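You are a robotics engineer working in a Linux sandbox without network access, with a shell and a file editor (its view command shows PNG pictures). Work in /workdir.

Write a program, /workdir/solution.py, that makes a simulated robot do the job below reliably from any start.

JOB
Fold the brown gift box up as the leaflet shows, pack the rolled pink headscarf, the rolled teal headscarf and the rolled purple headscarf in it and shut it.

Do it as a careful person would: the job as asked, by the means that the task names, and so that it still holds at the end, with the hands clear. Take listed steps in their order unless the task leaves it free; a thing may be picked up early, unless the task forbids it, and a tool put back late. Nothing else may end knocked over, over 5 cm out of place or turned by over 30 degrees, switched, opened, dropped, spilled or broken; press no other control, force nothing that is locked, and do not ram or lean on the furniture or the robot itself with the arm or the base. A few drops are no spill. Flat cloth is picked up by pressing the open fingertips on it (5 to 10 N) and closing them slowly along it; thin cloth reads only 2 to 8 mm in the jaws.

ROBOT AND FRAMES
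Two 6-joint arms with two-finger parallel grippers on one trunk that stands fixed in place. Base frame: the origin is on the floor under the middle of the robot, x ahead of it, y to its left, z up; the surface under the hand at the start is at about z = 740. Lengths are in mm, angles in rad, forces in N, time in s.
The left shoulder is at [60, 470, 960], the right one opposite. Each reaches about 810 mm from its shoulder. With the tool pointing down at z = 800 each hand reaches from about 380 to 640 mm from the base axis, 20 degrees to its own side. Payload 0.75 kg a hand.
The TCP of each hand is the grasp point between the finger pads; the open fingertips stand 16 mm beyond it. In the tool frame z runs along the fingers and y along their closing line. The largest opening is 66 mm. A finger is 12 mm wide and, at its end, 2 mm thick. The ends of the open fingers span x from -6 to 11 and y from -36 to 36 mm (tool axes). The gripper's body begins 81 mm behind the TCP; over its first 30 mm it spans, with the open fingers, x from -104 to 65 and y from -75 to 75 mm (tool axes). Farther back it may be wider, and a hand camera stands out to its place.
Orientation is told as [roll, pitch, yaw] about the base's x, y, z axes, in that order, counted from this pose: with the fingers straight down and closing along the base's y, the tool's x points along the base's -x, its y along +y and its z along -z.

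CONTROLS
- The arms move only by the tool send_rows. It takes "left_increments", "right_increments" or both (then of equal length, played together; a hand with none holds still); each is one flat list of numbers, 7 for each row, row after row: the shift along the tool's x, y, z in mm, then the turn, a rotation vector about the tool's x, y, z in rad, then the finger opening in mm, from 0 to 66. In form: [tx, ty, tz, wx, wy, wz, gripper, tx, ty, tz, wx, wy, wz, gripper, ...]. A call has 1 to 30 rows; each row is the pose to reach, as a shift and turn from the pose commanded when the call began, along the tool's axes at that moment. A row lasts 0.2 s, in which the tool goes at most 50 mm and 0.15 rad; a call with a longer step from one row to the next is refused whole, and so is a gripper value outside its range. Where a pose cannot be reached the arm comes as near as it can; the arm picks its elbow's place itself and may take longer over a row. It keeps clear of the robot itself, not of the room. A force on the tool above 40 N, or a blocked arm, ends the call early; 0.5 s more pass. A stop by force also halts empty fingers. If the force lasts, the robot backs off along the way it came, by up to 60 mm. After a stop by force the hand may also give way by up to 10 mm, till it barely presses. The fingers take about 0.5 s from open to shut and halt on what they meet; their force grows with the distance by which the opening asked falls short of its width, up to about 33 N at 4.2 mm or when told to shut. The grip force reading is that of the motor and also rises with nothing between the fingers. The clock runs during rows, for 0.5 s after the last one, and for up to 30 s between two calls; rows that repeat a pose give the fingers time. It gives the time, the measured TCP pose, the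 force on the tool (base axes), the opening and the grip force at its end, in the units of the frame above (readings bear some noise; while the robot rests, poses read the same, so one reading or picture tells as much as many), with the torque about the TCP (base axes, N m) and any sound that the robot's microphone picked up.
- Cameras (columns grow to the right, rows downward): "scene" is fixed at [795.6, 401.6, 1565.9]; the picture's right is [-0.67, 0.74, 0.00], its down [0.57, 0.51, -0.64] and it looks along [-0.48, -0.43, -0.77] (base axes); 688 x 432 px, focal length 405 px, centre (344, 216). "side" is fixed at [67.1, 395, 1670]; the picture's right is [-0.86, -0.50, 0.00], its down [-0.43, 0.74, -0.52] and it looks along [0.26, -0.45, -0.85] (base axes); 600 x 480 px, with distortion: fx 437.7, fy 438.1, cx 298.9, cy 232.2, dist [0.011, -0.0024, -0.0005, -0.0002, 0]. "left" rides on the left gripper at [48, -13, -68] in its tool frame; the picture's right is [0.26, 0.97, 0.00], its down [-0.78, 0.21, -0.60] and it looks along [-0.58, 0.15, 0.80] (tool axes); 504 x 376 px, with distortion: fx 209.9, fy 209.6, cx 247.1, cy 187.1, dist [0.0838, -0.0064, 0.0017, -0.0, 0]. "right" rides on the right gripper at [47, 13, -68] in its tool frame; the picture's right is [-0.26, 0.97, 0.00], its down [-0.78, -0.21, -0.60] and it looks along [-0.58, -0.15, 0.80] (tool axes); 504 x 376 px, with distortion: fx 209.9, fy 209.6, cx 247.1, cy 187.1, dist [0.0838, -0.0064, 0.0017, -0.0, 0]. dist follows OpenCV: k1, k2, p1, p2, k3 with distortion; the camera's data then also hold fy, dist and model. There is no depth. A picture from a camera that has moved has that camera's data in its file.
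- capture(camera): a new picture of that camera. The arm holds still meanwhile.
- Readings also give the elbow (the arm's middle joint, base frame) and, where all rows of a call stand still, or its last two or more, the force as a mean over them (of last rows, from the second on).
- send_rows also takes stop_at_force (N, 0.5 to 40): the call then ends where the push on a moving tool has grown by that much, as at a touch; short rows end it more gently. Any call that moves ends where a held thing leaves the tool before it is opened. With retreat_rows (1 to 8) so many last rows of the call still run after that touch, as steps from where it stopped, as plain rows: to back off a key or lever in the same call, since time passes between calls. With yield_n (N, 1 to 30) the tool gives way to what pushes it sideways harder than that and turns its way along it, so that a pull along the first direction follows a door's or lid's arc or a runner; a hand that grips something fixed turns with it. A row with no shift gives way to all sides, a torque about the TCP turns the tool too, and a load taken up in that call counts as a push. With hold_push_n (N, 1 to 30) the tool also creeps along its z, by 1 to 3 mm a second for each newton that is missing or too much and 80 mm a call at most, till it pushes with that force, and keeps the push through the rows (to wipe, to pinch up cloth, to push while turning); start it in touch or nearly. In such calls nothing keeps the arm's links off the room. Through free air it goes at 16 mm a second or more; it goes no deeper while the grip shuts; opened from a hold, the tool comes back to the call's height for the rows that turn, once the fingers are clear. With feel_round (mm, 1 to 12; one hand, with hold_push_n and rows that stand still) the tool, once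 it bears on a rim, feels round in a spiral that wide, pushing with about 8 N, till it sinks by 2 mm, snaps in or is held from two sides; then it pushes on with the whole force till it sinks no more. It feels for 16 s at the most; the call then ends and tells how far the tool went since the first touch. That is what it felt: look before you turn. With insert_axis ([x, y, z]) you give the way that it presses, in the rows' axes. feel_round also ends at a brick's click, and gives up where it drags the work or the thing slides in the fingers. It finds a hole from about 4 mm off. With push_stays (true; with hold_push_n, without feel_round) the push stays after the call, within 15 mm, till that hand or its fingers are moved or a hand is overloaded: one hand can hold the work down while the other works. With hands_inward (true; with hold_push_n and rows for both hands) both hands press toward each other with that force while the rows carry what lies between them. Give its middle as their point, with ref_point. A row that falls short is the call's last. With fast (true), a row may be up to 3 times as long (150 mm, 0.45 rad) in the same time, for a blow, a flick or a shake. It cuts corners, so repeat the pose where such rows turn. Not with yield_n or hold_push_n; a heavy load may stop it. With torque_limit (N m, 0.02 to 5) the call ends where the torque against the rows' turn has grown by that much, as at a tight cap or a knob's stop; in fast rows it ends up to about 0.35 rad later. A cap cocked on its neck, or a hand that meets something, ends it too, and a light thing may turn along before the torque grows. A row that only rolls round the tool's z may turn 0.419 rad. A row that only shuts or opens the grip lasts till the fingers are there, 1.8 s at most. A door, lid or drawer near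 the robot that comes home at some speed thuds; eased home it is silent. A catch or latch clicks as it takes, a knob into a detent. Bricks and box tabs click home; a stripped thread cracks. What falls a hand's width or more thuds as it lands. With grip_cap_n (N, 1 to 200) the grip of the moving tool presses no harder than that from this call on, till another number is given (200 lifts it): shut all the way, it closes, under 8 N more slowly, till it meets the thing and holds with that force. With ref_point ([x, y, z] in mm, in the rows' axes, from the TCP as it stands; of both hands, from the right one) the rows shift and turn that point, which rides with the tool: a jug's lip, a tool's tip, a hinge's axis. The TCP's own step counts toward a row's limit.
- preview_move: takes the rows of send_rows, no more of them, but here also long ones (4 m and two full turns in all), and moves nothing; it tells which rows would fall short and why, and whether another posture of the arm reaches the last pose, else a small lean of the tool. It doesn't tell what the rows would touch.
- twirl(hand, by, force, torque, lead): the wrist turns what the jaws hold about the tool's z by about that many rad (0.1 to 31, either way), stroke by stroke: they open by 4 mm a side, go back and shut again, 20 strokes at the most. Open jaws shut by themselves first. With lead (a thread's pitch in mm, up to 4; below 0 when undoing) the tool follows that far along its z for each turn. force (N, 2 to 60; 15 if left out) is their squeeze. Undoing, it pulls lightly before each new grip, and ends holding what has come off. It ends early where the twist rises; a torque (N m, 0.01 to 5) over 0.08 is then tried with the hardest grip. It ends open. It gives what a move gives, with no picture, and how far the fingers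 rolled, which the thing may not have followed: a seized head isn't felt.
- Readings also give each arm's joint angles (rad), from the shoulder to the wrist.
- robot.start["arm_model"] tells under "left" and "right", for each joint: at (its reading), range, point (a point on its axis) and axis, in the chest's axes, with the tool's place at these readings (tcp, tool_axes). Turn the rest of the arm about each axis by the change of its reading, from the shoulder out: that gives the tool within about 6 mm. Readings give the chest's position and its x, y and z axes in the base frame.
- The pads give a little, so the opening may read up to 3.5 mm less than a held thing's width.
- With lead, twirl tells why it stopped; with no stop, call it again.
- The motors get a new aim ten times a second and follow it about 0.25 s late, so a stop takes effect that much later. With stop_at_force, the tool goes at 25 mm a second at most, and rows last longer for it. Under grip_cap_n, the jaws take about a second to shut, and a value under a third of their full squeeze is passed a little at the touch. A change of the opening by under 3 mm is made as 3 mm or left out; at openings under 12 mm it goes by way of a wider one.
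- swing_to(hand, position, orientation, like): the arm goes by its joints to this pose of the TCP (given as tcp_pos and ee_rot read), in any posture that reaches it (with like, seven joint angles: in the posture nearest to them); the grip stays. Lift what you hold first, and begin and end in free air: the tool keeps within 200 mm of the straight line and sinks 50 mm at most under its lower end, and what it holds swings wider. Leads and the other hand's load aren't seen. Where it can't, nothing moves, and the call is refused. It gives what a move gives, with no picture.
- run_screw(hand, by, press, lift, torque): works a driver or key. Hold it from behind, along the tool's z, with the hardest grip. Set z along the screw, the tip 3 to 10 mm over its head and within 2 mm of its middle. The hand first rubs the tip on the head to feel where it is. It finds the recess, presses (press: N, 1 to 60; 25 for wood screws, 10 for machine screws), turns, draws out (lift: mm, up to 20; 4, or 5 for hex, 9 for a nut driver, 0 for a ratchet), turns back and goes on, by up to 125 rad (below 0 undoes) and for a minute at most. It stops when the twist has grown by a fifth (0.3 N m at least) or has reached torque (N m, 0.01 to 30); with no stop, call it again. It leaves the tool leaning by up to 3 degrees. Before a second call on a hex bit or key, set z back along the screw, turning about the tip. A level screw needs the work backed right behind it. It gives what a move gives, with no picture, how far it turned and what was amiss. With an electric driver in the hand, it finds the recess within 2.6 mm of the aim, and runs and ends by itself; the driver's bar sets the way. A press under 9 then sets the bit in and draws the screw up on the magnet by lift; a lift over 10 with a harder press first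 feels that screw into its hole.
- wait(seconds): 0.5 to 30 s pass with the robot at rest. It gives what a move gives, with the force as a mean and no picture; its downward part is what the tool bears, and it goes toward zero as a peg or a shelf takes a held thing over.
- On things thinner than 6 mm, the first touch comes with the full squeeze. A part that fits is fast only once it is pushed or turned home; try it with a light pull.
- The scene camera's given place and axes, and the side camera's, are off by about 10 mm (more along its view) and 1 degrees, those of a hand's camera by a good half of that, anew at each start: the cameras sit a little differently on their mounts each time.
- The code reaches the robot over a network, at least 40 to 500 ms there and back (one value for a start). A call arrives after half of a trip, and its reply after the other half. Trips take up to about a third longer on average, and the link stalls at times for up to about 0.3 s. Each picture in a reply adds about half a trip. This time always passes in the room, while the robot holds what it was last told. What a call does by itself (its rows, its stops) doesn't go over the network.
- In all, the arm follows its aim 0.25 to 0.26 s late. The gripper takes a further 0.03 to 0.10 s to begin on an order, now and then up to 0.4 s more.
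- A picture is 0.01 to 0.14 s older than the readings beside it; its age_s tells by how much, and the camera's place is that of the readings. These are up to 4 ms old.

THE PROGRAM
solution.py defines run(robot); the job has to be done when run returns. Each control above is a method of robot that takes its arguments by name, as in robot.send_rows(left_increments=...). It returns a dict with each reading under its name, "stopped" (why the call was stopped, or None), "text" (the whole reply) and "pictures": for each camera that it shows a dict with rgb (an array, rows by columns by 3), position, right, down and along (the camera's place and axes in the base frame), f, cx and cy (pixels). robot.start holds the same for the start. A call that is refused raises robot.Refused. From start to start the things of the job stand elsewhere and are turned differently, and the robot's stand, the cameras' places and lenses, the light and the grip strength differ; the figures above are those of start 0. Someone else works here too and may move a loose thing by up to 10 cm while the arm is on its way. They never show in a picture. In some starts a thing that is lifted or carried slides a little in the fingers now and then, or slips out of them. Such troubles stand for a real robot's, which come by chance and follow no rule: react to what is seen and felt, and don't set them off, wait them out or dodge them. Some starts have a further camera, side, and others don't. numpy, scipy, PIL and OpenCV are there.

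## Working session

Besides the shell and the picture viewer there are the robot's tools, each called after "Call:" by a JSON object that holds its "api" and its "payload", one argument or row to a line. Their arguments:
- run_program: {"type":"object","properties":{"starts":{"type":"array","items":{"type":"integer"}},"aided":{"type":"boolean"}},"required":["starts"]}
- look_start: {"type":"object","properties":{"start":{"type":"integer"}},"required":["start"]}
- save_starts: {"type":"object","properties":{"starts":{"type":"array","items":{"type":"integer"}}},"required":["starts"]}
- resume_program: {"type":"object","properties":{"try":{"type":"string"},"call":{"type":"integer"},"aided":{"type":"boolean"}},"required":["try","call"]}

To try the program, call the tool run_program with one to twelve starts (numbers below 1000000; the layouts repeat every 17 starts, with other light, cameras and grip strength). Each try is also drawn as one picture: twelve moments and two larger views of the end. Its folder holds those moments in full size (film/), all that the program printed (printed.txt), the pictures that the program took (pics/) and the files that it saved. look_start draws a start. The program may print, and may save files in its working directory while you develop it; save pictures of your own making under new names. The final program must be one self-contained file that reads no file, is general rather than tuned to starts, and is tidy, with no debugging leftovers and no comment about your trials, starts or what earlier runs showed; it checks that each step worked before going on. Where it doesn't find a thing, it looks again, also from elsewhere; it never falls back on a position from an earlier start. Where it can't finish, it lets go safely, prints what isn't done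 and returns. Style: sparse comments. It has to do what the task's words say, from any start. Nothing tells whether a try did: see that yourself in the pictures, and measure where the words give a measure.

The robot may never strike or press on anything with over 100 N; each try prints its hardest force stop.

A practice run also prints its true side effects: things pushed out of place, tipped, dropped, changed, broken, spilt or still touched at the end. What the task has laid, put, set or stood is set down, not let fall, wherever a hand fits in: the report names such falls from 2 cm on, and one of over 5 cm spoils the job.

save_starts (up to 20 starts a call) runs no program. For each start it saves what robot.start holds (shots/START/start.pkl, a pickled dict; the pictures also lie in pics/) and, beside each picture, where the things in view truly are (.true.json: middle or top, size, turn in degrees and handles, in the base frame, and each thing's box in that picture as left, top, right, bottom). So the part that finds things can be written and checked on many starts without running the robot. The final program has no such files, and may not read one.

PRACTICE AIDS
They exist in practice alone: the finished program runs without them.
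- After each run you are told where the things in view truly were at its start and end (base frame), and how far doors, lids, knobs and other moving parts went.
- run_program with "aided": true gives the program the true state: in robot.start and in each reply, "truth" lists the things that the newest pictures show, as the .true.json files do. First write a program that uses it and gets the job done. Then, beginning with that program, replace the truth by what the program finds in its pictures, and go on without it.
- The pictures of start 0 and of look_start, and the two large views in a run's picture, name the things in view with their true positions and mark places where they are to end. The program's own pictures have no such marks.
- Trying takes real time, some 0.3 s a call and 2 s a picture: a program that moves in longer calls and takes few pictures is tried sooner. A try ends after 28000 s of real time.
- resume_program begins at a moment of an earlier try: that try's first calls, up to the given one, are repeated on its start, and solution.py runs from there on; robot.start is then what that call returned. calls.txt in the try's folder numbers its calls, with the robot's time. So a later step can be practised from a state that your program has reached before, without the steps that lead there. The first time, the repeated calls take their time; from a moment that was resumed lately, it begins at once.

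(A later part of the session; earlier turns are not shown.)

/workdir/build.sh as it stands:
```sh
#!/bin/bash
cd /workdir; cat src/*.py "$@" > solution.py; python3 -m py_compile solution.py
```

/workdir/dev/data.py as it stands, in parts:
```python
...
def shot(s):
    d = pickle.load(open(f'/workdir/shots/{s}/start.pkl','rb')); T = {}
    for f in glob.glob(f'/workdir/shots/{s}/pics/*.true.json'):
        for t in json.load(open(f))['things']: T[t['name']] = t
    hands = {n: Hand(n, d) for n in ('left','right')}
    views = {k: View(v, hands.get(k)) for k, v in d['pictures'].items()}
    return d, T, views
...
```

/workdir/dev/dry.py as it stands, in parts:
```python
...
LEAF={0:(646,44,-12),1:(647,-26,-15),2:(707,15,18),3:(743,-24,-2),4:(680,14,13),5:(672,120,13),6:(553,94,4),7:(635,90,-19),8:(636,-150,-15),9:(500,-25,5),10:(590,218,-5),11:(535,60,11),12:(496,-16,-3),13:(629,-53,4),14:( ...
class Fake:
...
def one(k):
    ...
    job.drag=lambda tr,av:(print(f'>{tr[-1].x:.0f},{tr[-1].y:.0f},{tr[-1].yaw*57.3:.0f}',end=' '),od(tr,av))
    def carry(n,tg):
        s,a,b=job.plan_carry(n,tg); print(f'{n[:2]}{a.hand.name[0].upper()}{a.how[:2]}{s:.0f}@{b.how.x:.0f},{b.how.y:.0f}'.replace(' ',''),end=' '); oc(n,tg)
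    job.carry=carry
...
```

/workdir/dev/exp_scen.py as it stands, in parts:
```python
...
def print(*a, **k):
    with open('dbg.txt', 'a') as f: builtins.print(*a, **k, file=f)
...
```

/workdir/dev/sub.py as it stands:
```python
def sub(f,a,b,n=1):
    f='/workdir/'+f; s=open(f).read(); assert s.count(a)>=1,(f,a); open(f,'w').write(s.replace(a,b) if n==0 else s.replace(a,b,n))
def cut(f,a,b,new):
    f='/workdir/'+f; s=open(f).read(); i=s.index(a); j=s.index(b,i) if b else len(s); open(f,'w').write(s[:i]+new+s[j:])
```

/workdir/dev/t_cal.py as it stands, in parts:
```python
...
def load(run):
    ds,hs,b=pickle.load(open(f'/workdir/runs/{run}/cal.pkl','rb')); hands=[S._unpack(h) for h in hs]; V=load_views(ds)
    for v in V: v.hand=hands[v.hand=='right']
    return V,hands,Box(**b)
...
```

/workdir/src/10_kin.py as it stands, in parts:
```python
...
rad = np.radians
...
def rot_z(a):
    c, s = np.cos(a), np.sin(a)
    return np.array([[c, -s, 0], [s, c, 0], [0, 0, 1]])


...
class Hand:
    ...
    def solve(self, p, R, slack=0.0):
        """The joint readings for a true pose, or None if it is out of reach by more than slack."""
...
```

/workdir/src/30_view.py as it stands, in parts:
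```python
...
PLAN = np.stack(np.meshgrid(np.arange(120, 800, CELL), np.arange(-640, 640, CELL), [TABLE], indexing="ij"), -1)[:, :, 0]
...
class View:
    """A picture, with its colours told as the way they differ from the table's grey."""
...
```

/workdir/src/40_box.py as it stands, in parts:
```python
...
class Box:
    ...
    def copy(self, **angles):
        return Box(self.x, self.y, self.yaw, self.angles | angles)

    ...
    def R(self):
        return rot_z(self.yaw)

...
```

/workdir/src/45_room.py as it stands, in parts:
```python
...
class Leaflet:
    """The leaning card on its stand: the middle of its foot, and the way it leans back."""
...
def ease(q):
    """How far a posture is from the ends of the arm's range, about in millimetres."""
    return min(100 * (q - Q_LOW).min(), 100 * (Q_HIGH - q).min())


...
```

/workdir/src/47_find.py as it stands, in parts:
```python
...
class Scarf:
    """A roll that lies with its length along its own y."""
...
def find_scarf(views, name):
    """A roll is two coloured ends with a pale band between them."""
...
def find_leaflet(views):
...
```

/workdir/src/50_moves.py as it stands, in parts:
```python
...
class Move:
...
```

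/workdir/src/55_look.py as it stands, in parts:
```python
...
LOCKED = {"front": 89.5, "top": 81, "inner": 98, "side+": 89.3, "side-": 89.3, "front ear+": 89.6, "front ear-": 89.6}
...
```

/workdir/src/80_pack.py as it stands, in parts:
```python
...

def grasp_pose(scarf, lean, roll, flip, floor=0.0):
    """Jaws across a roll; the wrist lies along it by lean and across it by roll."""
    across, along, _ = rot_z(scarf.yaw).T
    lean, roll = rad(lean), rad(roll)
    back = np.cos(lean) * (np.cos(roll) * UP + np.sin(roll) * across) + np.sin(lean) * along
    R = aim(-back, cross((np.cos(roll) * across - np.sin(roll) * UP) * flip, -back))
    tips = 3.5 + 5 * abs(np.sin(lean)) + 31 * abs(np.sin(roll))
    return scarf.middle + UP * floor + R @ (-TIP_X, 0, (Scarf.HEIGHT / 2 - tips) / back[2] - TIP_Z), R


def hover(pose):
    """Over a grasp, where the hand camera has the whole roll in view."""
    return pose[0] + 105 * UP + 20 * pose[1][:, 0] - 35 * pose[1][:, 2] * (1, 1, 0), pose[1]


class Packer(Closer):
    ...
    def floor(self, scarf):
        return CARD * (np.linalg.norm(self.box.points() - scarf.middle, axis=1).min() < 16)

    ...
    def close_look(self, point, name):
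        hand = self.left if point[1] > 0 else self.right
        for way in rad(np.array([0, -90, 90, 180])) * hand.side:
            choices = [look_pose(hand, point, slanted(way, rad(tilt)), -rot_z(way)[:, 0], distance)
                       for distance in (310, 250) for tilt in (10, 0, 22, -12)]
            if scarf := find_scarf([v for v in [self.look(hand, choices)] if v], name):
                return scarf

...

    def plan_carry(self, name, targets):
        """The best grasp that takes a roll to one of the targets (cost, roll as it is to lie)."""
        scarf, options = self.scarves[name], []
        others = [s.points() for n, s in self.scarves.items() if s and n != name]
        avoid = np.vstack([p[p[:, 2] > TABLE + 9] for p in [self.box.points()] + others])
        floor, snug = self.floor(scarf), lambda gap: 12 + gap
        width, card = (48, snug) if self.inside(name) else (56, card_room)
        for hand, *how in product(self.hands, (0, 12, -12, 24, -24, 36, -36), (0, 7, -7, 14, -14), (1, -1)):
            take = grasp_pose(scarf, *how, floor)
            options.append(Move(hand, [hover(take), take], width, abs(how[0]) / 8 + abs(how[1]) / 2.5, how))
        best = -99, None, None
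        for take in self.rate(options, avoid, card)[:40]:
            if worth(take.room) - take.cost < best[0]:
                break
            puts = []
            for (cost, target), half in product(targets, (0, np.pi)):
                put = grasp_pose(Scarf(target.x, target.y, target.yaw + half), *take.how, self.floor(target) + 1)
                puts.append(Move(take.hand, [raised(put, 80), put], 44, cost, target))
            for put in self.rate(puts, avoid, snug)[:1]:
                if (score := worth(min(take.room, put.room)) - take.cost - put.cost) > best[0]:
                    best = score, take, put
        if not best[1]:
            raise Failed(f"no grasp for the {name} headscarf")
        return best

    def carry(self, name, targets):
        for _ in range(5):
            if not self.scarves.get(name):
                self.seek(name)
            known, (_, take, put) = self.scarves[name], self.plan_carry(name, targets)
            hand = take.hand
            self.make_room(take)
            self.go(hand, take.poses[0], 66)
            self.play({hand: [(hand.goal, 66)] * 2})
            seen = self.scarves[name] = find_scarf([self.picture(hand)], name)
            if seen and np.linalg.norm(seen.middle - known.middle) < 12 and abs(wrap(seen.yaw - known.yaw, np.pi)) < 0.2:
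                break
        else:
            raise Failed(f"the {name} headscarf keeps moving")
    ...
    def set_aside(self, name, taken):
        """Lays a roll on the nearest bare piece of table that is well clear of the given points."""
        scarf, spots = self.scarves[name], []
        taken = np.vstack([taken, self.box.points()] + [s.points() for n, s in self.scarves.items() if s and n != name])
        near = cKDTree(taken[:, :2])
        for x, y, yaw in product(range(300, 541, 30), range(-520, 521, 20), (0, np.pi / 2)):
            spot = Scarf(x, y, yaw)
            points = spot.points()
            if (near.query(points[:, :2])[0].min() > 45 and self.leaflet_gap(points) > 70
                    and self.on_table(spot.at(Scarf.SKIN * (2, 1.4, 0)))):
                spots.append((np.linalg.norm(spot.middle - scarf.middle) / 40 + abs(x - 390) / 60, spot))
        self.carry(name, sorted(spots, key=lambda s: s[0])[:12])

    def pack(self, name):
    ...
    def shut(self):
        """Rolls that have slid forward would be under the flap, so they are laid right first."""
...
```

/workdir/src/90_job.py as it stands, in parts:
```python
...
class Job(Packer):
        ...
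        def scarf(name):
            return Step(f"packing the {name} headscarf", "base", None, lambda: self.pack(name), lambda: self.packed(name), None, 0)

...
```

```bash
cd /workdir; cat src/47_find.py; tail -30 runs/072_start78/calls.txt | cut -c1-250; ls runs/072_start78/pics | tail -20
```

```text
# ---------------------------------------------------------------- finding things on the table

HUES = {"pink": rad(-42), "teal": rad(153), "purple": rad(-120)}


class Scarf:
    """A roll that lies with its length along its own y."""
    WIDTH, LENGTH, HEIGHT = 42.0, 100.0, 25.0
    SKIN = np.array([(21 * np.cos(a), y, 12.5 * (1 + np.sin(a))) for a in np.linspace(0, np.pi, 5) for y in np.linspace(-50, 50, 9)])

    def __init__(self, x, y, yaw):
        self.x, self.y, self.yaw = x, y, yaw

    @property
    def middle(self):
        return vec(self.x, self.y, TABLE + self.HEIGHT / 2)

    def at(self, points):
        return points @ rot_z(self.yaw).T + (self.x, self.y, TABLE)

    def points(self):
        return self.at(self.SKIN)


def stencil(shapes, yaw, size):
    """Weighted outlines, turned by yaw and drawn on the plan's cells."""
    image = np.zeros((2 * size + 1,) * 2, np.float32)
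    for weight, outline in shapes:
        cells = np.array(outline) @ rot_z(yaw)[:2, :2].T / CELL + size
        cv2.fillPoly(image, [np.round(16 * (cells[:, ::-1])).astype(np.int32)], float(weight), shift=4)
    return image


def best_match(plan, stencils, near=None, pull=0.0):
    """Where on the plan which stencil fits best: x, y, yaw and the share of a perfect score."""
    best = 0, 0, 0, -np.inf
    cost = 0 if near is None else pull * np.linalg.norm(PLAN[..., :2] - near, axis=2)
    for yaw, image in stencils.items():
        score = cv2.filter2D(plan.astype(np.float32), -1, image, borderType=cv2.BORDER_CONSTANT) / np.abs(image).sum() - cost
        i, j = np.unravel_index(score.argmax(), score.shape)
        if score[i, j] > best[3]:
            best = *PLAN[i, j, :2], yaw, score[i, j]
    return best


def blank_stencil(yaw):
    card = stencil([(1, panel[3]) for panel in PANELS.values()], yaw, 85)
    halo = cv2.dilate(card, cv2.getStructuringElement(cv2.MORPH_ELLIPSE, (19, 19)))
    return 2 * card - halo


def find_blank(views, yaws=rad(np.arange(-90, 90, 3)), **prior):
    plan = sum(v.seen(2 * v.card() - 1, PLAN) for v in views)
    *place, score = best_match(np.clip(plan, -1, 1), {yaw: blank_stencil(yaw) for yaw in yaws}, **prior)
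    return Box(*place) if score > 0.15 else None


def line_up(view, box):
    """Shifts a picture's camera over the table until the blank in it lies on the given one."""
    seen = find_blank([view], box.yaw + rad(np.arange(-12, 13, 2)), near=(box.x, box.y), pull=3e-4)
    if seen:
        swing = rot_z(box.yaw - seen.yaw)
        view.p, view.R = box.at(0, 0, 0) + swing @ (view.p - seen.at(0, 0, 0)), swing @ view.R


def block(x, y0, y1):
    return [(-x, y0), (x, y0), (x, y1), (-x, y1)]


def find_scarf(views, name):
    """A roll is two coloured ends with a pale band between them."""
    shapes = [(-0.5, block(33, -62, 62)), (0, block(22, -51, 51)), (1, block(19, 15, 48)), (1, block(19, -48, -15)), (-1, block(19, -7, 7))]
    stencils = {yaw: stencil(shapes, yaw, 18) for yaw in rad(np.arange(0, 180, 6))}
    found = []
    for view in views:
        colour = view.colour(HUES[name])
        x, y, yaw, score = best_match(view.seen(colour, PLAN + 14 * UP), stencils)
        scarf = trim_scarf(view, colour, Scarf(x, y, yaw)) if score > 0.13 else None
        if scarf and view.inside(uv := view.project(scarf.points())).all() and view.clear(uv).mean() > 0.75:
            found.append((np.linalg.norm(view.p - scarf.middle) + 500 * (view.hand is None) - 500 * score, scarf))
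    return min(found, key=lambda f: f[0])[1] if found else None


def glimpse(views, name):
    """The middle of the largest patch that has a roll's colour, or None."""
    plan = np.max([v.seen(v.colour(HUES[name]), PLAN + 14 * UP) for v in views] + [0 * PLAN[..., 0]], axis=0)
    patches = cv2.blur(plan, (9, 9)) - 2 * cv2.blur(plan, (51, 51))
    i, j = np.unravel_index(patches.argmax(), patches.shape)
    return PLAN[i, j] if patches[i, j] > 0.2 else None


def trim_scarf(view, colour, scarf):
    """Takes place and turn from the outline of all the colour near a first guess, if that has a roll's size."""
    grid = np.stack(np.meshgrid(np.arange(-32, 33.0), np.arange(-62, 63.0), [14]), -1).reshape(-1, 3)
    points = scarf.at(grid)
    points = points[view.seen(colour, points) > 0.6, :2].astype(np.float32)
    if len(points) < 200:
        return None
    m = cv2.moments(cv2.convexHull(points))
    yaw = 0.5 * np.arctan2(2 * m["mu11"], m["mu20"] - m["mu02"]) - np.pi / 2
    width, length = np.ptp(points @ rot_z(yaw)[:2, :2], axis=0)
    return Scarf(m["m10"] / m["m00"], m["m01"] / m["m00"], wrap(yaw, np.pi)) if length > 78 and width > 24 else None


def leaflet_score(views, places, margin):
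    """How much paler than its surroundings a leaflet's sheet is at each place (x, y, yaw)."""
    half, up = Leaflet.WIDTH / 2, vec(np.sin(Leaflet.LEAN), 0, np.cos(Leaflet.LEAN))
    pairs = [(up * margin + (0, y, 0), vec(-margin, y, 0)) for y in np.linspace(margin - half, half - margin, 14)]
    pairs += [(up * s + (0, side * (half - margin), 0), up * s + (0, side * (half + margin), 0))
              for side in (-1, 1) for s in np.linspace(20, 200, 6)]
    x, y, z = np.array(pairs).transpose(2, 0, 1)[:, None]
    X, Y, yaw = places.T[..., None, None]
    c, s = np.cos(yaw), np.sin(yaw)
    points = np.stack([X + c * x - s * y, Y + s * x + c * y, TABLE + z + 0 * X], -1)
    score = 0
    for view in views:
        uv = view.project(points)
        level = sample(cv2.morphologyEx(view.red, cv2.MORPH_CLOSE, np.ones((3, 3), np.uint8)), uv)
        pale = sample(np.abs(view.tint), uv[..., 0, :], 0) < 0.2
        rise = np.clip(level[..., 0] - level[..., 1], -0.05, 0.25) - 0.04
        facing = ((view.p[0] - X) * c + (view.p[1] - Y) * s)[:, 0] < (view.p[2] - TABLE) * up[0] / up[2] - 100
        score = score + (np.where(pale, rise, -0.09) * view.clear(uv).all(-1) * facing).sum(1)
    return score


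def find_leaflet(views):
    around = lambda *axes: np.stack(np.meshgrid(*axes), -1).reshape(-1, 3)
    places = around(np.arange(400, 860, 18), np.arange(-400, 401, 25), rad(np.arange(-60, 61, 6)))
    for margin in (20, 12, 6, 4):
        score = leaflet_score(views, places, margin)
        best, steps = places[np.argsort(-score)[:8]], np.linspace(-1, 1, 7) * margin
        places = (best[:, None] + around(0.8 * steps, steps, steps / 250)).reshape(-1, 3)
        if margin == 12 and score.max() < 2:
            return None
    return Leaflet(*best[0])


def find_table(views, things):
    """The plan's cells that the pictures show as plain table, or that lie under the things' points."""
    votes = 0
    for view in views:
        level, plain = view.seen(view.red, PLAN), view.seen(np.abs(view.tint), PLAN) < 0.07
        usual = np.median(level[plain & (level > 0)])
        votes = votes + (level > 0) * np.where(plain & (level < usual + 0.13) & (level > usual - 0.45), 1, -1)
    gap = cKDTree(things[:, :2]).query(PLAN[..., :2])[0]
    return binary_closing(votes > 0, iterations=2) | (gap < 40) & (PLAN[..., 0] > things[:, 0].min() - 10)
1021 2083.7 s swing_to
1022 2084.6 s swing_to
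1023 2088.4 s send_rows
1024 2089.5 s send_rows
1025 2089.7 s capture
1026 2094.1 s send_rows
1027 2098.9 s send_rows
1028 2099.9 s send_rows
1029 2100.2 s capture
1030 2105.2 s send_rows
1031 2109.1 s send_rows
1032 2110.2 s send_rows
1033 2110.4 s capture
1034 2113.8 s swing_to
1035 2114.7 s swing_to
1036 2118.4 s send_rows
1037 2119.5 s send_rows
1038 2119.7 s capture
1039 2124.2 s send_rows
1040 2128.9 s send_rows
1041 2130.2 s send_rows
1042 2130.4 s capture
1043 2135.5 s send_rows
1044 2139.4 s send_rows
1045 2140.5 s send_rows
1046 2140.7 s capture
1047 2143.8 s swing_to
1048 2144.8 s swing_to
1049 2148.7 s send_rows
1050 2150.0 s send_rows
959_left.json
959_left.png
963_right.json
963_right.png
968_left.json
968_left.png
973_left.json
973_left.png
977_right.json
977_right.png
981_left.json
981_left.png
986_left.json
986_left.png
990_right.json
990_right.png
994_left.json
994_left.png
999_left.json
999_left.png
```

```bash
cd /workdir; cat > dev/t_far.py <<'E'
import sys; sys.path.insert(0,'/workdir/dev')
import dry
from dry import *
import builtins; print=builtins.print
def mk(k=10,seed=None):
    d,T,_=shot(k); job=Job(Fake(d)); l=LEAF[k%17]; job.leaflet=Leaflet(l[0],l[1],rad(l[2]))
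    job.box=Box(386,-72,rad(-4)).copy(**LOCKED,**{'back':36,'lid':8,'flap':47,'wing+':89,'wing-':90,'back ear+':85,'back ear-':85})
    job.table=(PLAN[...,0]>180)&(abs(PLAN[...,1])<600)
    if seed is not None:
        r=np.random.default_rng(seed)
        for h in job.hands: h.offset=r.normal(0,0.03,6); h.shift=r.normal(0,4,3)
    return job
if __name__=='__main__':
    job=mk(); job.scarves={'teal':Scarf(625,-135,rad(173))}
    s=job.scarves['teal']; h=job.right
    for lean in (-60,-48,-36,-24,-12,0,12,24,36,48,60):
        row=[]
        for roll in (-21,-14,-7,0,7,14,21):
            best='  .    '
            for flip in (1,-1):
                t=grasp_pose(s,lean,roll,flip); q=h.solve(*t); qh=h.solve(*hover(t))
                if q is not None: 
                    best=f"{ease(q):3.0f}/{'---' if qh is None else '%3.0f'%ease(qh)}"
            row.append(best)
        print(lean,row)
    for seed in range(12):
        job=mk(seed=seed); job.scarves={'teal':Scarf(625,-135,rad(173))}
        try: sc,a,b=job.plan_carry('teal',[(0,Scarf(450,-420,0)),(0,Scarf(450,-420,1.57))]); print(seed,round(sc,1),a.how,round(a.room,1))
        except Failed as e: print(seed,e)
E
python3 dev/t_far.py; python3 - <<'E'
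import json,glob
for s in (10,27):
    T={}
    for f in glob.glob(f'/workdir/shots/{s}/pics/*.true.json'):
        for t in json.load(open(f))['things']: T[t['name']]=t
    print(s,[(n,t['centre'],t['yaw']) for n,t in T.items() if 'teal' in n])
E
```

```text
-60 ['  .    ', '  .    ', '  .    ', '  .    ', '  .    ', '  .    ', '  .    ']
-48 ['  .    ', '  .    ', '  .    ', '  .    ', '  .    ', '  .    ', '  .    ']
-36 ['  .    ', '  .    ', '  .    ', '  .    ', '  .    ', '  .    ', '  .    ']
-24 ['  .    ', '  .    ', '  .    ', '  .    ', '  .    ', '  .    ', '  .    ']
-12 ['  .    ', '  .    ', '  .    ', '  .    ', '  .    ', '  .    ', '  .    ']
0 ['  .    ', '  .    ', '  .    ', '  .    ', '  .    ', '  .    ', '  .    ']
12 ['  .    ', '  .    ', '  .    ', '  .    ', '  .    ', '  3/ 14', ' 14/ 30']
24 ['  .    ', '  .    ', '  .    ', '  .    ', '  2/ 17', ' 13/ 32', ' 21/ 42']
36 ['  .    ', '  .    ', '  .    ', '  .    ', '  7/ 28', ' 15/ 39', ' 22/ 39']
48 ['  .    ', '  .    ', '  .    ', '  .    ', '  6/ 32', ' 12/ 40', ' 18/ 44']
60 ['  .    ', '  .    ', '  .    ', '  .    ', '  1/ 25', '  5/ 37', ' 10/ 42']
0 4.8 [24, 14, -1] 17.6
1 5.9 [24, 14, -1] 22
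2 6.6 [24, 7, -1] 13.5
3 5.8 [24, 14, -1] 21.5
4 6.3 [24, 7, -1] 12.6
5 5.3 [24, 14, -1] 19.6
6 6.5 [24, 7, -1] 13.0
7 5.9 [24, 14, 1] 22
8 6.3 [24, 7, -1] 12.3
9 3.8 [24, 14, -1] 13.6
10 5.0 [24, 14, -1] 18.4
11 7.3 [24, 7, -1] 16.5
10 [('rolled teal headscarf', [625.0, -135.0, 752.0], 173.0)]
27 [('rolled teal headscarf', [625.0, -135.0, 752.0], 173.0)]
```

```bash
cd /workdir; cat src/30_view.py; ls runs/072_start78/pics | grep png | sort -n | tr '\n' ' '; cat runs/072_start78/pics/$(ls runs/072_start78/pics | grep right.json | sort -n | sed -n 3p)
```

```text
# ---------------------------------------------------------------- pictures

CELL = 4.0
PLAN = np.stack(np.meshgrid(np.arange(120, 800, CELL), np.arange(-640, 640, CELL), [TABLE], indexing="ij"), -1)[:, :, 0]
CARD_TINT = 0.45 + 0.06j


def sample(image, uv, order=1):
    return map_coordinates(image, [uv[..., 1], uv[..., 0]], order=order, mode="nearest")


def peak(score, steps):
    """Place and height of the best score along each row, to a fraction of a step."""
    k = score.argmax(1).clip(1, len(steps) - 2)
    a, b, c = (score[np.arange(len(k)), k + d] for d in (-1, 0, 1))
    return steps[k] + (steps[1] - steps[0]) * np.clip(0.5 * (a - c) / np.minimum(a - 2 * b + c, -1e-6), -1, 1), b


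class View:
    """A picture, with its colours told as the way they differ from the table's grey."""

    def __init__(self, data, hand=None, grey=None):
        self.rgb = np.asarray(data["rgb"])
        self.focal = vec(data["f"], data.get("fy", data["f"]))
        self.centre = vec(data["cx"], data["cy"])
        self.dist = np.array(data.get("dist", np.zeros(5)), float)
        self.hand = hand
        if hand:
            self.q, self.width = hand.q.copy(), hand.width
            self.p, self.R = hand.eye_pose()
        else:
            self.p = np.array(data["position"], float)
            self.R = np.stack([data[k] for k in ("right", "down", "along")], 1).astype(float)
        f = cv2.GaussianBlur(self.rgb.astype(np.float32), (0, 0), 0.8)
        self.warm, self.light = f[..., 0] - f[..., 2], f.mean(2)
        self.red, g, b = np.log(f + 4).transpose(2, 0, 1)
        self.tint = self.red - b + 1j * (g - (self.red + b) / 2)
        dark = (f.max(2) < 0.42 * np.percentile(f.max(2), 75)) & (np.abs(self.tint) < 0.45)
        dark = cv2.morphologyEx(dark.astype(np.uint8), cv2.MORPH_OPEN, np.ones((7, 7), np.uint8))
        for sign in (-1, 1) if hand else ():
            corners = np.vstack([finger_corners(self.width, sign, length) for length in range(32, 73, 4)])
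            outline = self.project(corners[(corners - hand.eye) @ hand.eye_axes[:, 2] > 14], hand.eye, hand.eye_axes)
            cv2.fillConvexPoly(dark, cv2.convexHull(outline.astype(np.int32)), 1)
        self.hidden = cv2.dilate(dark, np.ones((9, 9), np.uint8))
        self.grey = self.table_tint() if grey is None else grey
        self.tint -= self.grey

    def table_tint(self):
        uv = self.project(PLAN[40:90, 25:-25].reshape(-1, 3))
        u, v = uv[self.clear(uv)].astype(int).T
        tints = np.r_[self.tint[v, u], 0]
        tints = tints[np.abs(tints.imag) < 0.08]
        tints = tints[np.abs(tints.real - np.percentile(tints.real, 20, method="nearest")) < 0.08]
        return np.median(tints.real) + 1j * np.median(tints.imag)

    def card(self):
        return np.clip(self.tint.real / CARD_TINT.real, 0, 1) * (np.abs(self.tint.imag - 0.13 * self.tint.real) < 0.1)

    def colour(self, hue):
        return np.clip(np.abs(self.tint) / 0.2 - 0.5, 0, 1) * (np.abs(wrap(np.angle(self.tint) - hue)) < rad(24))

    def seen(self, image, points):
        """An image's values at points in the room; 0 where these are out of sight."""
        uv = self.project(points)
        return sample(image, uv) * self.clear(uv)

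    def project(self, points, p=None, R=None):
        c = (points - (self.p if p is None else p)) @ (self.R if R is None else R)
        xy = c[..., :2] / np.maximum(c[..., 2:], 1e-3)
        x, y = xy[..., 0], xy[..., 1]
        k1, k2, p1, p2, k3 = self.dist
        r = np.minimum(x * x + y * y, 4)
        s = 1 + r * (k1 + r * (k2 + r * k3))
        bent = np.stack([x * s + 2 * p1 * x * y + p2 * (r + 2 * x * x), y * s + p1 * (r + 2 * y * y) + 2 * p2 * x * y], -1)
        return self.centre + self.focal * bent

    def inside(self, uv, margin=4):
        h, w = self.light.shape
        return (uv[..., 0] > margin) & (uv[..., 0] < w - 1 - margin) & (uv[..., 1] > margin) & (uv[..., 1] < h - 1 - margin)

    def clear(self, uv):
        return self.inside(uv) & (sample(self.hidden, uv, 0) == 0)


def finger_corners(width, sign, length=32):
    return np.array([(x, sign * (width / 2 + 0.22 + 0.082 * d + t), TIP_Z - d) for d in (0, length)
                     for x in (-2.3 - 0.32 * d, 7.6 + 0.237 * d) for t in (0, 2.1 + 0.266 * d)])


def finger_edges(view, eye, axes, reach):
    """Points on the fingers' outline (tool frame), where each is seen, the edge's normal there, and the share that fits."""
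    points, ahead, middles = [], [], []
    for sign in (-1, 1):
        corners = finger_corners(view.width, sign)
        uv = view.project(corners, eye, axes)
        hull = cv2.convexHull(uv.astype(np.float32), returnPoints=False).ravel()
        for a, b in zip(hull, np.roll(hull, -1)):
            length = np.linalg.norm(uv[a] - uv[b])
            if min(a, b) < 4 and length > 8:
                for t in np.arange(3, length - 2.9, 2 if length < 30 else 4) / length:
                    points.append(corners[a] + (corners[b] - corners[a]) * t)
                    ahead.append(points[-1] + (corners[b] - corners[a]) * 0.01)
                    middles.append(uv.mean(0))
    points = np.array(points)
    uv = view.project(points, eye, axes)
    n = unit(view.project(np.array(ahead), eye, axes) - uv)[:, ::-1] * (1, -1)
    n *= np.sign(((uv - middles) * n).sum(1))[:, None]
    steps = np.arange(-reach, reach + 0.1, 0.5)
    line = uv[:, None] + steps[:, None] * n[:, None]
    level = np.log(view.light + 15)
    off, rise = peak(sample(level, line + n[:, None]) - sample(level, line - n[:, None]), steps)
    ok = rise > 0.15
    return points[ok], (uv + off[:, None] * n)[ok], n[ok], np.mean(ok & (np.abs(off) < 0.9))


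def fit_eye(hand, views):
    """Finds the hand camera's true place on the gripper from the fingers' outline, trying several first guesses."""
    place = lambda x: (hand.eye + x[:3], turn(x[3:]) @ hand.eye_axes)
    spread, fits = vec(6, 6, 6, 0.012, 0.012, 0.012), []
    for guess in product((0, -7, 7), repeat=3):
        x = np.r_[hand.eye_axes @ guess, 0, 0, 0]
        for reach in (13, 8, 4, 3):
            seen = [finger_edges(v, *place(x), reach) for v in views]
            error = lambda x: np.concatenate([((v.project(P, *place(x)) - uv) * n).sum(1) / np.sqrt(len(views))
                                              for v, (P, uv, n, _) in zip(views, seen)] + [x / spread])
            x = least_squares(error, x, loss="cauchy", f_scale=max(reach / 8, 0.5), x_scale="jac", max_nfev=15).x.clip(-4 * spread, 4 * spread)
        fits.append((np.mean([finger_edges(v, *place(x), 3)[-1] for v in views]) - 0.005 * ((x / spread) ** 2).sum(), x))
    hand.eye, hand.eye_axes = hand.mount = place(max(fits, key=lambda fit: fit[0])[1])
    for view in views:
        view.p, view.R = hand.eye_pose(view.q)
000_left.png 000_right.png 000_scene.png 000_side.png 004_scene.png 005_side.png 008_left.png 012_left.png 016_left.png 020_right.png 023_right.png 027_right.png 034_left.png 039_left.png 044_left.png 049_left.png 054_left.png 059_left.png 067_right.png 072_right.png 077_right.png 082_right.png 087_right.png 092_right.png 094_scene.png 095_side.png 099_right.png 117_left.png 120_left.png 128_left.png 133_right.png 138_left.png 143_right.png 159_left.png 162_left.png 187_left.png 192_right.png 196_left.png 200_right.png 203_right.png 205_right.png 219_right.png 222_right.png 243_left.png 247_right.png 252_left.png 255_left.png 272_right.png 275_right.png 301_left.png 305_right.png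 310_left.png 313_left.png 343_left.png 347_right.png 351_left.png 356_right.png 376_left.png 380_right.png 384_left.png 388_left.png 414_left.png 418_right.png 422_left.png 426_right.png 452_left.png 458_right.png 462_left.png 465_left.png 482_right.png 485_right.png 504_left.png 508_right.png 512_left.png 516_right.png 532_left.png 536_right.png 540_left.png 543_left.png 559_right.png 562_right.png 634_left.png 638_right.png 642_left.png 646_right.png 663_left.png 666_left.png 687_left.png 690_right.png 694_left.png 697_right.png 718_left.png 722_right.png 726_left.png 730_left.png 746_right.png 749_right.png 775_left.png 779_right.png 783_left.png 787_right.png 800_left.png 803_left.png 811_left.png 815_right.png 819_left.png 822_right.png 836_left.png 839_left.png 855_left.png 859_right.png 863_left.png 866_right.png 882_left.png 885_left.png 900_left.png 905_right.png 909_left.png 912_left.png 915_left.png 917_left.png 938_left.png 942_right.png 946_left.png 950_right.png 954_left.png 959_left.png 963_right.png 968_left.png 973_left.png 977_right.png 981_left.png 986_left.png 990_right.png 994_left.png 999_left.png 1003_right.png 1007_left.png 1013_left.png 1017_right.png 1021_left.png 1026_left.png 1030_right.png 1034_left.png 1039_left.png 1043_right.png 1047_left.png 1052_left.png 1057_right.png 1061_left.png 1066_left.png 1070_right.png 1074_left.png 1079_left.png 1083_right.png 1087_left.png 1092_left.png 1096_right.png 1100_left.png 1106_left.png 1110_right.png 1114_left.png {"position": [257.0, -320.6, 1049.5], "right": [0.2258, 0.952, 0.2072], "down": [0.4317, -0.2883, 0.8546], "along": [0.8733, -0.1035, -0.476], "f": 209.9, "cx": 247.1, "cy": 187.1, "fy": 209.6, "dist": [0.0838, -0.0064, 0.0017, -0.0, 0], "model": "radial", "age_s": 0.022}
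```

```bash
cd /workdir; cat > dev/t_pics.py <<'E'
import sys; sys.path.insert(0,'/workdir/dev')
from data import *
import multiprocessing as mp, re
from PIL import Image
run=sys.argv[1]; name=sys.argv[2]
def view(f):
    d=json.load(open(f[:-4]+'.json')); d['rgb']=np.array(Image.open(f).convert('RGB')); v=View(d)
    v.hand=True if ('left' in f[-9:] or 'right' in f[-10:]) else None
    return v
def one(f):
    try: v=view(f)
    except Exception as e: return None
    s=find_scarf([v],name)
    return s and f"{f.split('/')[-1]} {s.x:.0f},{s.y:.0f},{np.degrees(s.yaw):.0f} d{np.linalg.norm(v.p-s.middle):.0f}"
if __name__=='__main__':
    fs=sorted(glob.glob(f'/workdir/runs/{run}/pics/*.png'),key=lambda f:int(f.split('/')[-1].split('_')[0]))
    with mp.Pool(2) as P: print(' | '.join(o for o in P.map(one,fs) if o))
    vs=[view(f) for f in fs if 8<=int(f.split('/')[-1].split('_')[0])<=92]
    l=find_leaflet(vs); print(l and (l.foot,np.degrees(np.arctan2(l.R[1,0],l.R[0,0]))))
E
time python3 dev/t_pics.py 072_start78 teal
```

```text
000_right.png 565,-141,-7 d431 | 000_side.png 626,-126,-6 d858 | 004_scene.png 630,-140,-3 d1281 | 005_side.png 626,-126,-6 d858 | 020_right.png 573,-146,-11 d454 | 023_right.png 598,-150,-16 d483 | 044_left.png 647,-149,1 d630 | 094_scene.png 630,-140,-3 d1281 | 095_side.png 626,-126,-6 d858 | 117_left.png 643,-156,1 d505 | 128_left.png 644,-156,1 d505 | 159_left.png 643,-156,1 d506 | 187_left.png 641,-152,1 d513 | 252_left.png 612,-131,5 d442 | 310_left.png 588,-123,6 d500 | 347_right.png 610,-132,-12 d293 | 351_left.png 608,-136,3 d399 | 376_left.png 638,-152,9 d455 | 422_left.png 588,-129,4 d467 | 462_left.png 606,-125,7 d513 | 482_right.png 612,-139,-16 d317 | 485_right.png 578,-157,-14 d376 | 508_right.png 611,-139,-15 d317 | 512_left.png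 598,-134,4 d407 | 540_left.png 612,-131,5 d442 | 559_right.png 608,-140,-15 d320 | 562_right.png 575,-155,-13 d383 | 642_left.png 600,-133,4 d426 | 663_left.png 646,-175,-0 d521 | 687_left.png 645,-171,1 d526 | 726_left.png 605,-131,5 d426 | 783_left.png 613,-122,11 d544 | 800_left.png 651,-168,1 d562 | 811_left.png 652,-176,8 d561 | 836_left.png 650,-174,5 d559 | 855_left.png 644,-173,13 d549 | 885_left.png 625,-127,14 d504 | 909_left.png 621,-133,9 d507 | 954_left.png 609,-132,4 d432 | 968_left.png 608,-131,4 d434 | 981_left.png 608,-132,4 d435 | 994_left.png 609,-131,4 d432 | 1007_left.png 609,-131,4 d433 | 1021_left.png 609,-131,4 d433 | 1034_left.png 609,-132,4 d432 | 1047_left.png 608,-132,4 d431 | 1061_left.png 609,-132,4 d434 | 1074_left.png 609,-132,4 d433 | 1087_left.png 609,-132,4 d432 | 1100_left.png 608,-132,4 d435 | 1114_left.png 608,-132,4 d432
(array([589.6, 223. , 740. ]), np.float64(-1.2223099629457572))
real	0m29.439s
user	0m28.907s
sys	0m1.383s
```

```bash
cd /workdir; grep -n "def calibrate" -A48 src/*.py | cut -d- -f3- | cut -c1-170; cat > dev/t_far2.py <<'E'
import sys; sys.path.insert(0,'/workdir/dev')
from t_far import *
def one(a):
    x,y,yaw=a; out=''
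    for seed in range(6):
        job=mk(seed=seed); job.scarves={'teal':Scarf(x,y,rad(yaw))}
        try: sc,t,b=job.plan_carry('teal',[(0,Scarf(450,-420,0)),(0,Scarf(450,-420,1.57))]); out+=f' {sc:.0f}{list(t.how)}'.replace(', ',',')
        except Failed as e: out+=' FAIL'
    return f'{a} {out}'
if __name__=='__main__':
    with mp.Pool(2) as P:
        for o in P.imap(one,list(product((625,640,655,690),(-135,-120),(-7,5,-20)))): print(o,flush=True)
E
time python3 dev/t_far2.py
```

```text
src/40_box.py:132:def calibrate(hands, views, box):
    """Finds both arms' reading errors and the blank's place from hand pictures of the flat blank."""
    fits = []
    for view in views:
        p, R, info, count = fit_flat(view, box)
        if count > 50:
            spread = np.linalg.inv(info + np.diag([1e-4] * 3 + [1] * 3)) * 0.3 + np.diag([0.6 ** 2] * 3 + [0.0015 ** 2] * 3)
            fits.append((view, p, R, np.linalg.cholesky(np.linalg.inv(spread)).T))
    prior = vec(*[.012, .008, .008, .05, .035, .03, 9, 9, 1.5, .003, .003, .008, .008, .008] * 2, 50, 50, .3)
    tip, middle = vec(TIP_X, 0, TIP_Z), box.at(0, 0, 0)

    def errors(x):
        for h, v in zip(hands, (x[:14], x[14:28])):
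            h.offset, h.shift, h.lean = v[:6].copy(), v[6:9].copy(), turn([v[9], v[10], 0])
            h.eye, h.eye_axes = tip + turn(v[11:]) @ (h.mount[0] - tip), turn(v[11:]) @ h.mount[1]
        B = rot_z(x[30])
        out = []
        for view, p, R, weight in fits:
            q, Q = view.hand.eye_pose(view.q)
            out.append(weight @ np.r_[B.T @ (q - middle - (x[28], x[29], 0)) + middle - p, turn_of(B.T @ Q @ R.T)])
        return np.concatenate(out + [x / prior])

    x = least_squares(errors, np.zeros(31), loss="soft_l1", f_scale=1.5, x_scale=prior).x
    misfit = np.sqrt((errors(x)[:-31].reshape(-1, 6) ** 2).mean(1))
    for view in views:
        view.p, view.R = view.hand.eye_pose(view.q)
    return Box(box.x + x[28], box.y + x[29], box.yaw + x[30]), [f[0] for f, m in zip(fits, misfit) if m < 2.5], misfit
(625, -135, -7)  5[-24,-14,1] 6[-24,-14,1] 7[-24,-7,1] 6[-24,-14,1] 6[-24,-7,1] 5[-24,-14,1]
(625, -135, 5)  3[-24,-14,1] 4[-24,-14,1] 5[-12,-14,1] 4[-24,-14,1] 5[-12,-14,1] 4[-24,-14,1]
(625, -135, -20)  7[-36,0,-1] 9[-36,0,-1] 9[-36,0,-1] 8[-36,0,-1] 9[-36,0,-1] 8[-36,0,-1]
(625, -120, -7)  4[-24,-14,1] 5[-24,-14,1] 6[-24,-14,1] 5[-24,-14,1] 5[-24,-14,1] 4[-24,-14,1]
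(625, -120, 5)  -2[-36,-14,-1] 4[-24,-14,1] 4[-24,-14,1] 3[-24,-14,1] 4[-24,-14,1] -0[-24,-14,1]
(625, -120, -20)  6[-36,-7,-1] 8[-36,0,-1] 8[-36,0,-1] 8[-36,0,-1] 8[-36,0,-1] 7[-36,0,1]
(640, -135, -7)  3[-36,-14,-1] 4[-24,-14,1] 5[-24,-14,1] 4[-24,-14,1] 5[-24,-14,1] 3[-24,-14,1]
(640, -135, 5)  FAIL -1[-24,-14,1] 1[-24,-14,1] FAIL 1[-24,-14,1] FAIL
(640, -135, -20)  5[-36,-7,-1] 6[-36,-7,-1] 7[-36,0,-1] 6[-36,-7,-1] 7[-36,0,1] 6[-36,-7,-1]
(640, -120, -7)  1[-36,-14,-1] 3[-24,-14,1] 4[-24,-14,1] 3[-36,-14,-1] 4[-24,-14,1] 2[-36,-14,-1]
(640, -120, 5)  FAIL FAIL FAIL FAIL FAIL FAIL
(640, -120, -20)  4[-36,-7,-1] 6[-36,-7,-1] 6[-36,-7,-1] 5[-36,-7,-1] 6[-36,-7,-1] 5[-36,-7,-1]
(655, -135, -7)  FAIL 2[-36,-14,-1] 3[-36,-14,-1] 1[-36,-14,-1] 2[-36,-14,-1] -1[-36,-14,1]
(655, -135, 5)  FAIL FAIL FAIL FAIL FAIL FAIL
(655, -135, -20)  3[-36,-14,-1] 5[-36,-7,-1] 5[-36,-7,-1] 4[-36,-7,-1] 5[-36,-7,-1] 3[-36,-14,-1]
(655, -120, -7)  FAIL -1[-36,-14,1] 1[-36,-14,-1] -2[-36,-14,1] 0[-36,-14,-1] FAIL
(655, -120, 5)  FAIL FAIL FAIL FAIL FAIL FAIL
(655, -120, -20)  2[-36,-14,-1] 3[-36,-14,-1] 4[-36,-14,-1] 3[-36,-14,-1] 3[-36,-14,-1] 3[-36,-14,-1]
(690, -135, -7)  FAIL FAIL FAIL FAIL FAIL FAIL
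(690, -135, 5)  FAIL FAIL FAIL FAIL FAIL FAIL
(690, -135, -20)  FAIL FAIL FAIL FAIL FAIL FAIL
(690, -120, -7)  FAIL FAIL FAIL FAIL FAIL FAIL
(690, -120, 5)  FAIL FAIL FAIL FAIL FAIL FAIL
(690, -120, -20)  FAIL FAIL FAIL FAIL FAIL FAIL
real	0m15.920s
user	0m21.815s
sys	0m1.354s
```

```bash
cd /workdir; python3 - <<'E'
import sys; sys.path.insert(0,'dev')
from sub import *
f='src/80_pack.py'
sub(f,'''def grasp_pose(scarf, lean, roll, flip, floor=0.0):
    """Jaws across a roll; the wrist lies along it by lean and across it by roll."""
    across, along, _ = rot_z(scarf.yaw).T
''','''def grasp_pose(scarf, lean, roll, flip, skew=0, floor=0.0):
    """Jaws across a roll; the wrist lies along it by lean and across it by roll. Skewed jaws turn it as they shut."""
    across, along, _ = rot_z(scarf.yaw + rad(skew)).T
''')
sub(f,'''    def plan_carry(self, name, targets):
''','''    def plan_carry(self, name, targets, skews=(0,)):
''')
sub(f,'''(0, 7, -7, 14, -14), (1, -1)):
            take = grasp_pose(scarf, *how, floor)
            options.append(Move(hand, [hover(take), take], width, abs(how[0]) / 8 + abs(how[1]) / 2.5, how))
''','''(0, 7, -7, 14, -14), (1, -1), skews):
            take = grasp_pose(scarf, *how, floor)
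            options.append(Move(hand, [hover(take), take], width, np.abs(how) @ (1 / 8, 1 / 2.5, 0, 1 / 3), how))
''')
sub(f,'''*take.how, self.floor(target) + 1)''','''*take.how[:3], floor=self.floor(target) + 1)''')
sub(f,'''    def carry(self, name, targets):
''','''    def carry(self, name, targets, skews=(0,)):
''')
sub(f,'''self.scarves[name], self.plan_carry(name, targets)
''','''self.scarves[name], self.plan_carry(name, targets, skews)
''')
sub(f,'''        self.carry(name, sorted(spots, key=lambda s: s[0])[:12])
''','''        spots = sorted(spots, key=lambda s: s[0])[:12]
        try:
            self.plan_carry(name, spots)
        except Failed:
            self.scarves[name] = self.close_look(scarf.middle, name)
        self.carry(name, spots, (0, 12, -12, 24, -24))
''')
E
sed -i 's/def carry(n,tg):/def carry(n,tg,*sk):/; s/s,a,b=job.plan_carry(n,tg);/s,a,b=job.plan_carry(n,tg,*sk);/; s/; oc(n,tg)$/; oc(n,tg,*sk)/; s/{a.how\[:2\]}/{a.how[:2]+a.how[3:]}/' dev/dry.py; grep -n "plan_carry\|grasp_pose" src/*.py dev/dry.py | cut -c1-200; ./build.sh
sed -i 's/Scarf(450,-420,1.57))\])/Scarf(450,-420,1.57))],(0,12,-12,24,-24))/' dev/t_far2.py; time python3 dev/t_far2.py
```

```text
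src/80_pack.py:8:def grasp_pose(scarf, lean, roll, flip, skew=0, floor=0.0):
src/80_pack.py:72:    def plan_carry(self, name, targets, skews=(0,)):
src/80_pack.py:80:            take = grasp_pose(scarf, *how, floor)
src/80_pack.py:88:                put = grasp_pose(Scarf(target.x, target.y, target.yaw + half), *take.how[:3], floor=self.floor(target) + 1)
src/80_pack.py:101:            known, (_, take, put) = self.scarves[name], self.plan_carry(name, targets, skews)
src/80_pack.py:112:        pose = grasp_pose(seen, *take.how, self.floor(seen))
src/80_pack.py:176:            self.plan_carry(name, spots)
src/80_pack.py:190:            self.plan_carry(name, targets)
dev/dry.py:36:        s,a,b=job.plan_carry(n,tg,*sk); print(f'{n[:2]}{a.hand.name[0].upper()}{a.how[:2]+a.how[3:]}{s:.0f}@{b.how.x:.0f},{b.how.y:.0f}'.replace(' ',''),end=' '); oc(n,tg,*sk)
(625, -135, -7)  5[-24,-14,1,0] 6[-24,-14,1,0] 7[-24,-7,1,0] 6[-24,-14,1,0] 6[-24,-7,1,0] 5[-24,-14,1,0]
(625, -135, 5)  3[-24,-14,1,0] 4[-24,-14,1,0] 5[-12,-14,1,0] 4[-24,-14,1,0] 5[-12,-14,1,0] 4[-24,-14,1,0]
(625, -135, -20)  7[-36,0,-1,0] 9[-36,0,-1,0] 9[-36,0,-1,0] 8[-36,0,-1,0] 9[-36,0,-1,0] 8[-36,0,-1,0]
(625, -120, -7)  4[-24,-14,1,0] 5[-24,-14,1,0] 6[-24,-14,1,0] 5[-24,-14,1,0] 5[-24,-14,1,0] 4[-24,-14,1,0]
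(625, -120, 5)  -0[-24,-14,1,-12] 4[-24,-14,1,0] 4[-24,-14,1,0] 3[-24,-14,1,0] 4[-24,-14,1,0] 0[-24,-14,1,-12]
(625, -120, -20)  6[-36,-7,-1,0] 8[-36,0,-1,0] 8[-36,0,-1,0] 8[-36,0,-1,0] 8[-36,0,-1,0] 7[-36,0,1,0]
(640, -135, -7)  3[-36,-14,-1,0] 4[-24,-14,1,0] 5[-24,-14,1,0] 4[-24,-14,1,0] 5[-24,-14,1,0] 3[-24,-14,1,0]
(640, -135, 5)  -1[-36,-14,-1,-12] 0[-24,-14,1,-12] 1[-24,-14,1,0] 0[-24,-14,1,-12] 1[-24,-14,1,0] -1[-24,-14,1,-12]
(640, -135, -20)  5[-36,-7,-1,0] 6[-36,-7,-1,0] 7[-36,0,-1,0] 6[-36,-7,-1,0] 7[-36,0,1,0] 6[-36,-7,-1,0]
(640, -120, -7)  1[-36,-14,-1,0] 3[-24,-14,1,0] 4[-24,-14,1,0] 3[-36,-14,-1,0] 4[-24,-14,1,0] 2[-36,-14,-1,0]
(640, -120, 5)  -3[-36,-14,-1,-12] -1[-24,-14,1,-12] -0[-24,-14,1,-12] -1[-36,-14,-1,-12] -0[-24,-14,1,-12] -2[-36,-14,-1,-12]
(640, -120, -20)  4[-36,-7,-1,0] 6[-36,-7,-1,0] 6[-36,-7,-1,0] 5[-36,-7,-1,0] 6[-36,-7,-1,0] 5[-36,-7,-1,0]
(655, -135, -7)  -1[-36,-14,-1,-12] 2[-36,-14,-1,0] 3[-36,-14,-1,0] 1[-36,-14,-1,0] 2[-36,-14,-1,0] -1[-36,-14,-1,-12]
(655, -135, 5)  -5[-36,-14,-1,-24] -2[-36,-14,-1,-12] -1[-36,-14,-1,-12] -3[-36,-14,-1,-12] -2[-36,-14,-1,-12] -5[-36,-14,-1,-24]
(655, -135, -20)  3[-36,-14,-1,0] 5[-36,-7,-1,0] 5[-36,-7,-1,0] 4[-36,-7,-1,0] 5[-36,-7,-1,0] 3[-36,-14,-1,0]
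(655, -120, -7)  -2[-36,-14,-1,-12] -1[-36,-14,1,0] 1[-36,-14,-1,0] -1[-36,-14,-1,-12] 0[-36,-14,-1,0] -2[-36,-14,-1,-12]
(655, -120, 5)  -6[-36,-14,-1,-24] -5[-36,-14,1,-12] -3[-36,-14,-1,-12] -5[-36,-14,-1,-24] -4[-36,-14,-1,-12] -6[-36,-14,-1,-24]
(655, -120, -20)  2[-36,-14,-1,0] 3[-36,-14,-1,0] 4[-36,-14,-1,0] 3[-36,-14,-1,0] 3[-36,-14,-1,0] 3[-36,-14,-1,0]
(690, -135, -7)  FAIL -8[-36,-14,1,-24] -7[-36,-14,-1,-24] -9[-36,-14,1,-24] -8[-36,-14,1,-24] FAIL
(690, -135, 5)  FAIL FAIL FAIL FAIL FAIL FAIL
(690, -135, -20)  FAIL -4[-36,-14,1,-12] -2[-36,-14,-1,-12] -4[-36,-14,1,-12] -4[-36,-14,-1,-12] -9[-36,-14,1,-24]
(690, -120, -7)  FAIL FAIL -10[-36,-14,1,-24] FAIL FAIL FAIL
(690, -120, 5)  FAIL FAIL FAIL FAIL FAIL FAIL
(690, -120, -20)  FAIL -9[-36,-14,1,-24] -5[-36,-14,1,-12] FAIL -9[-36,-14,1,-24] FAIL
real	0m24.622s
user	0m28.843s
sys	0m1.615s
```

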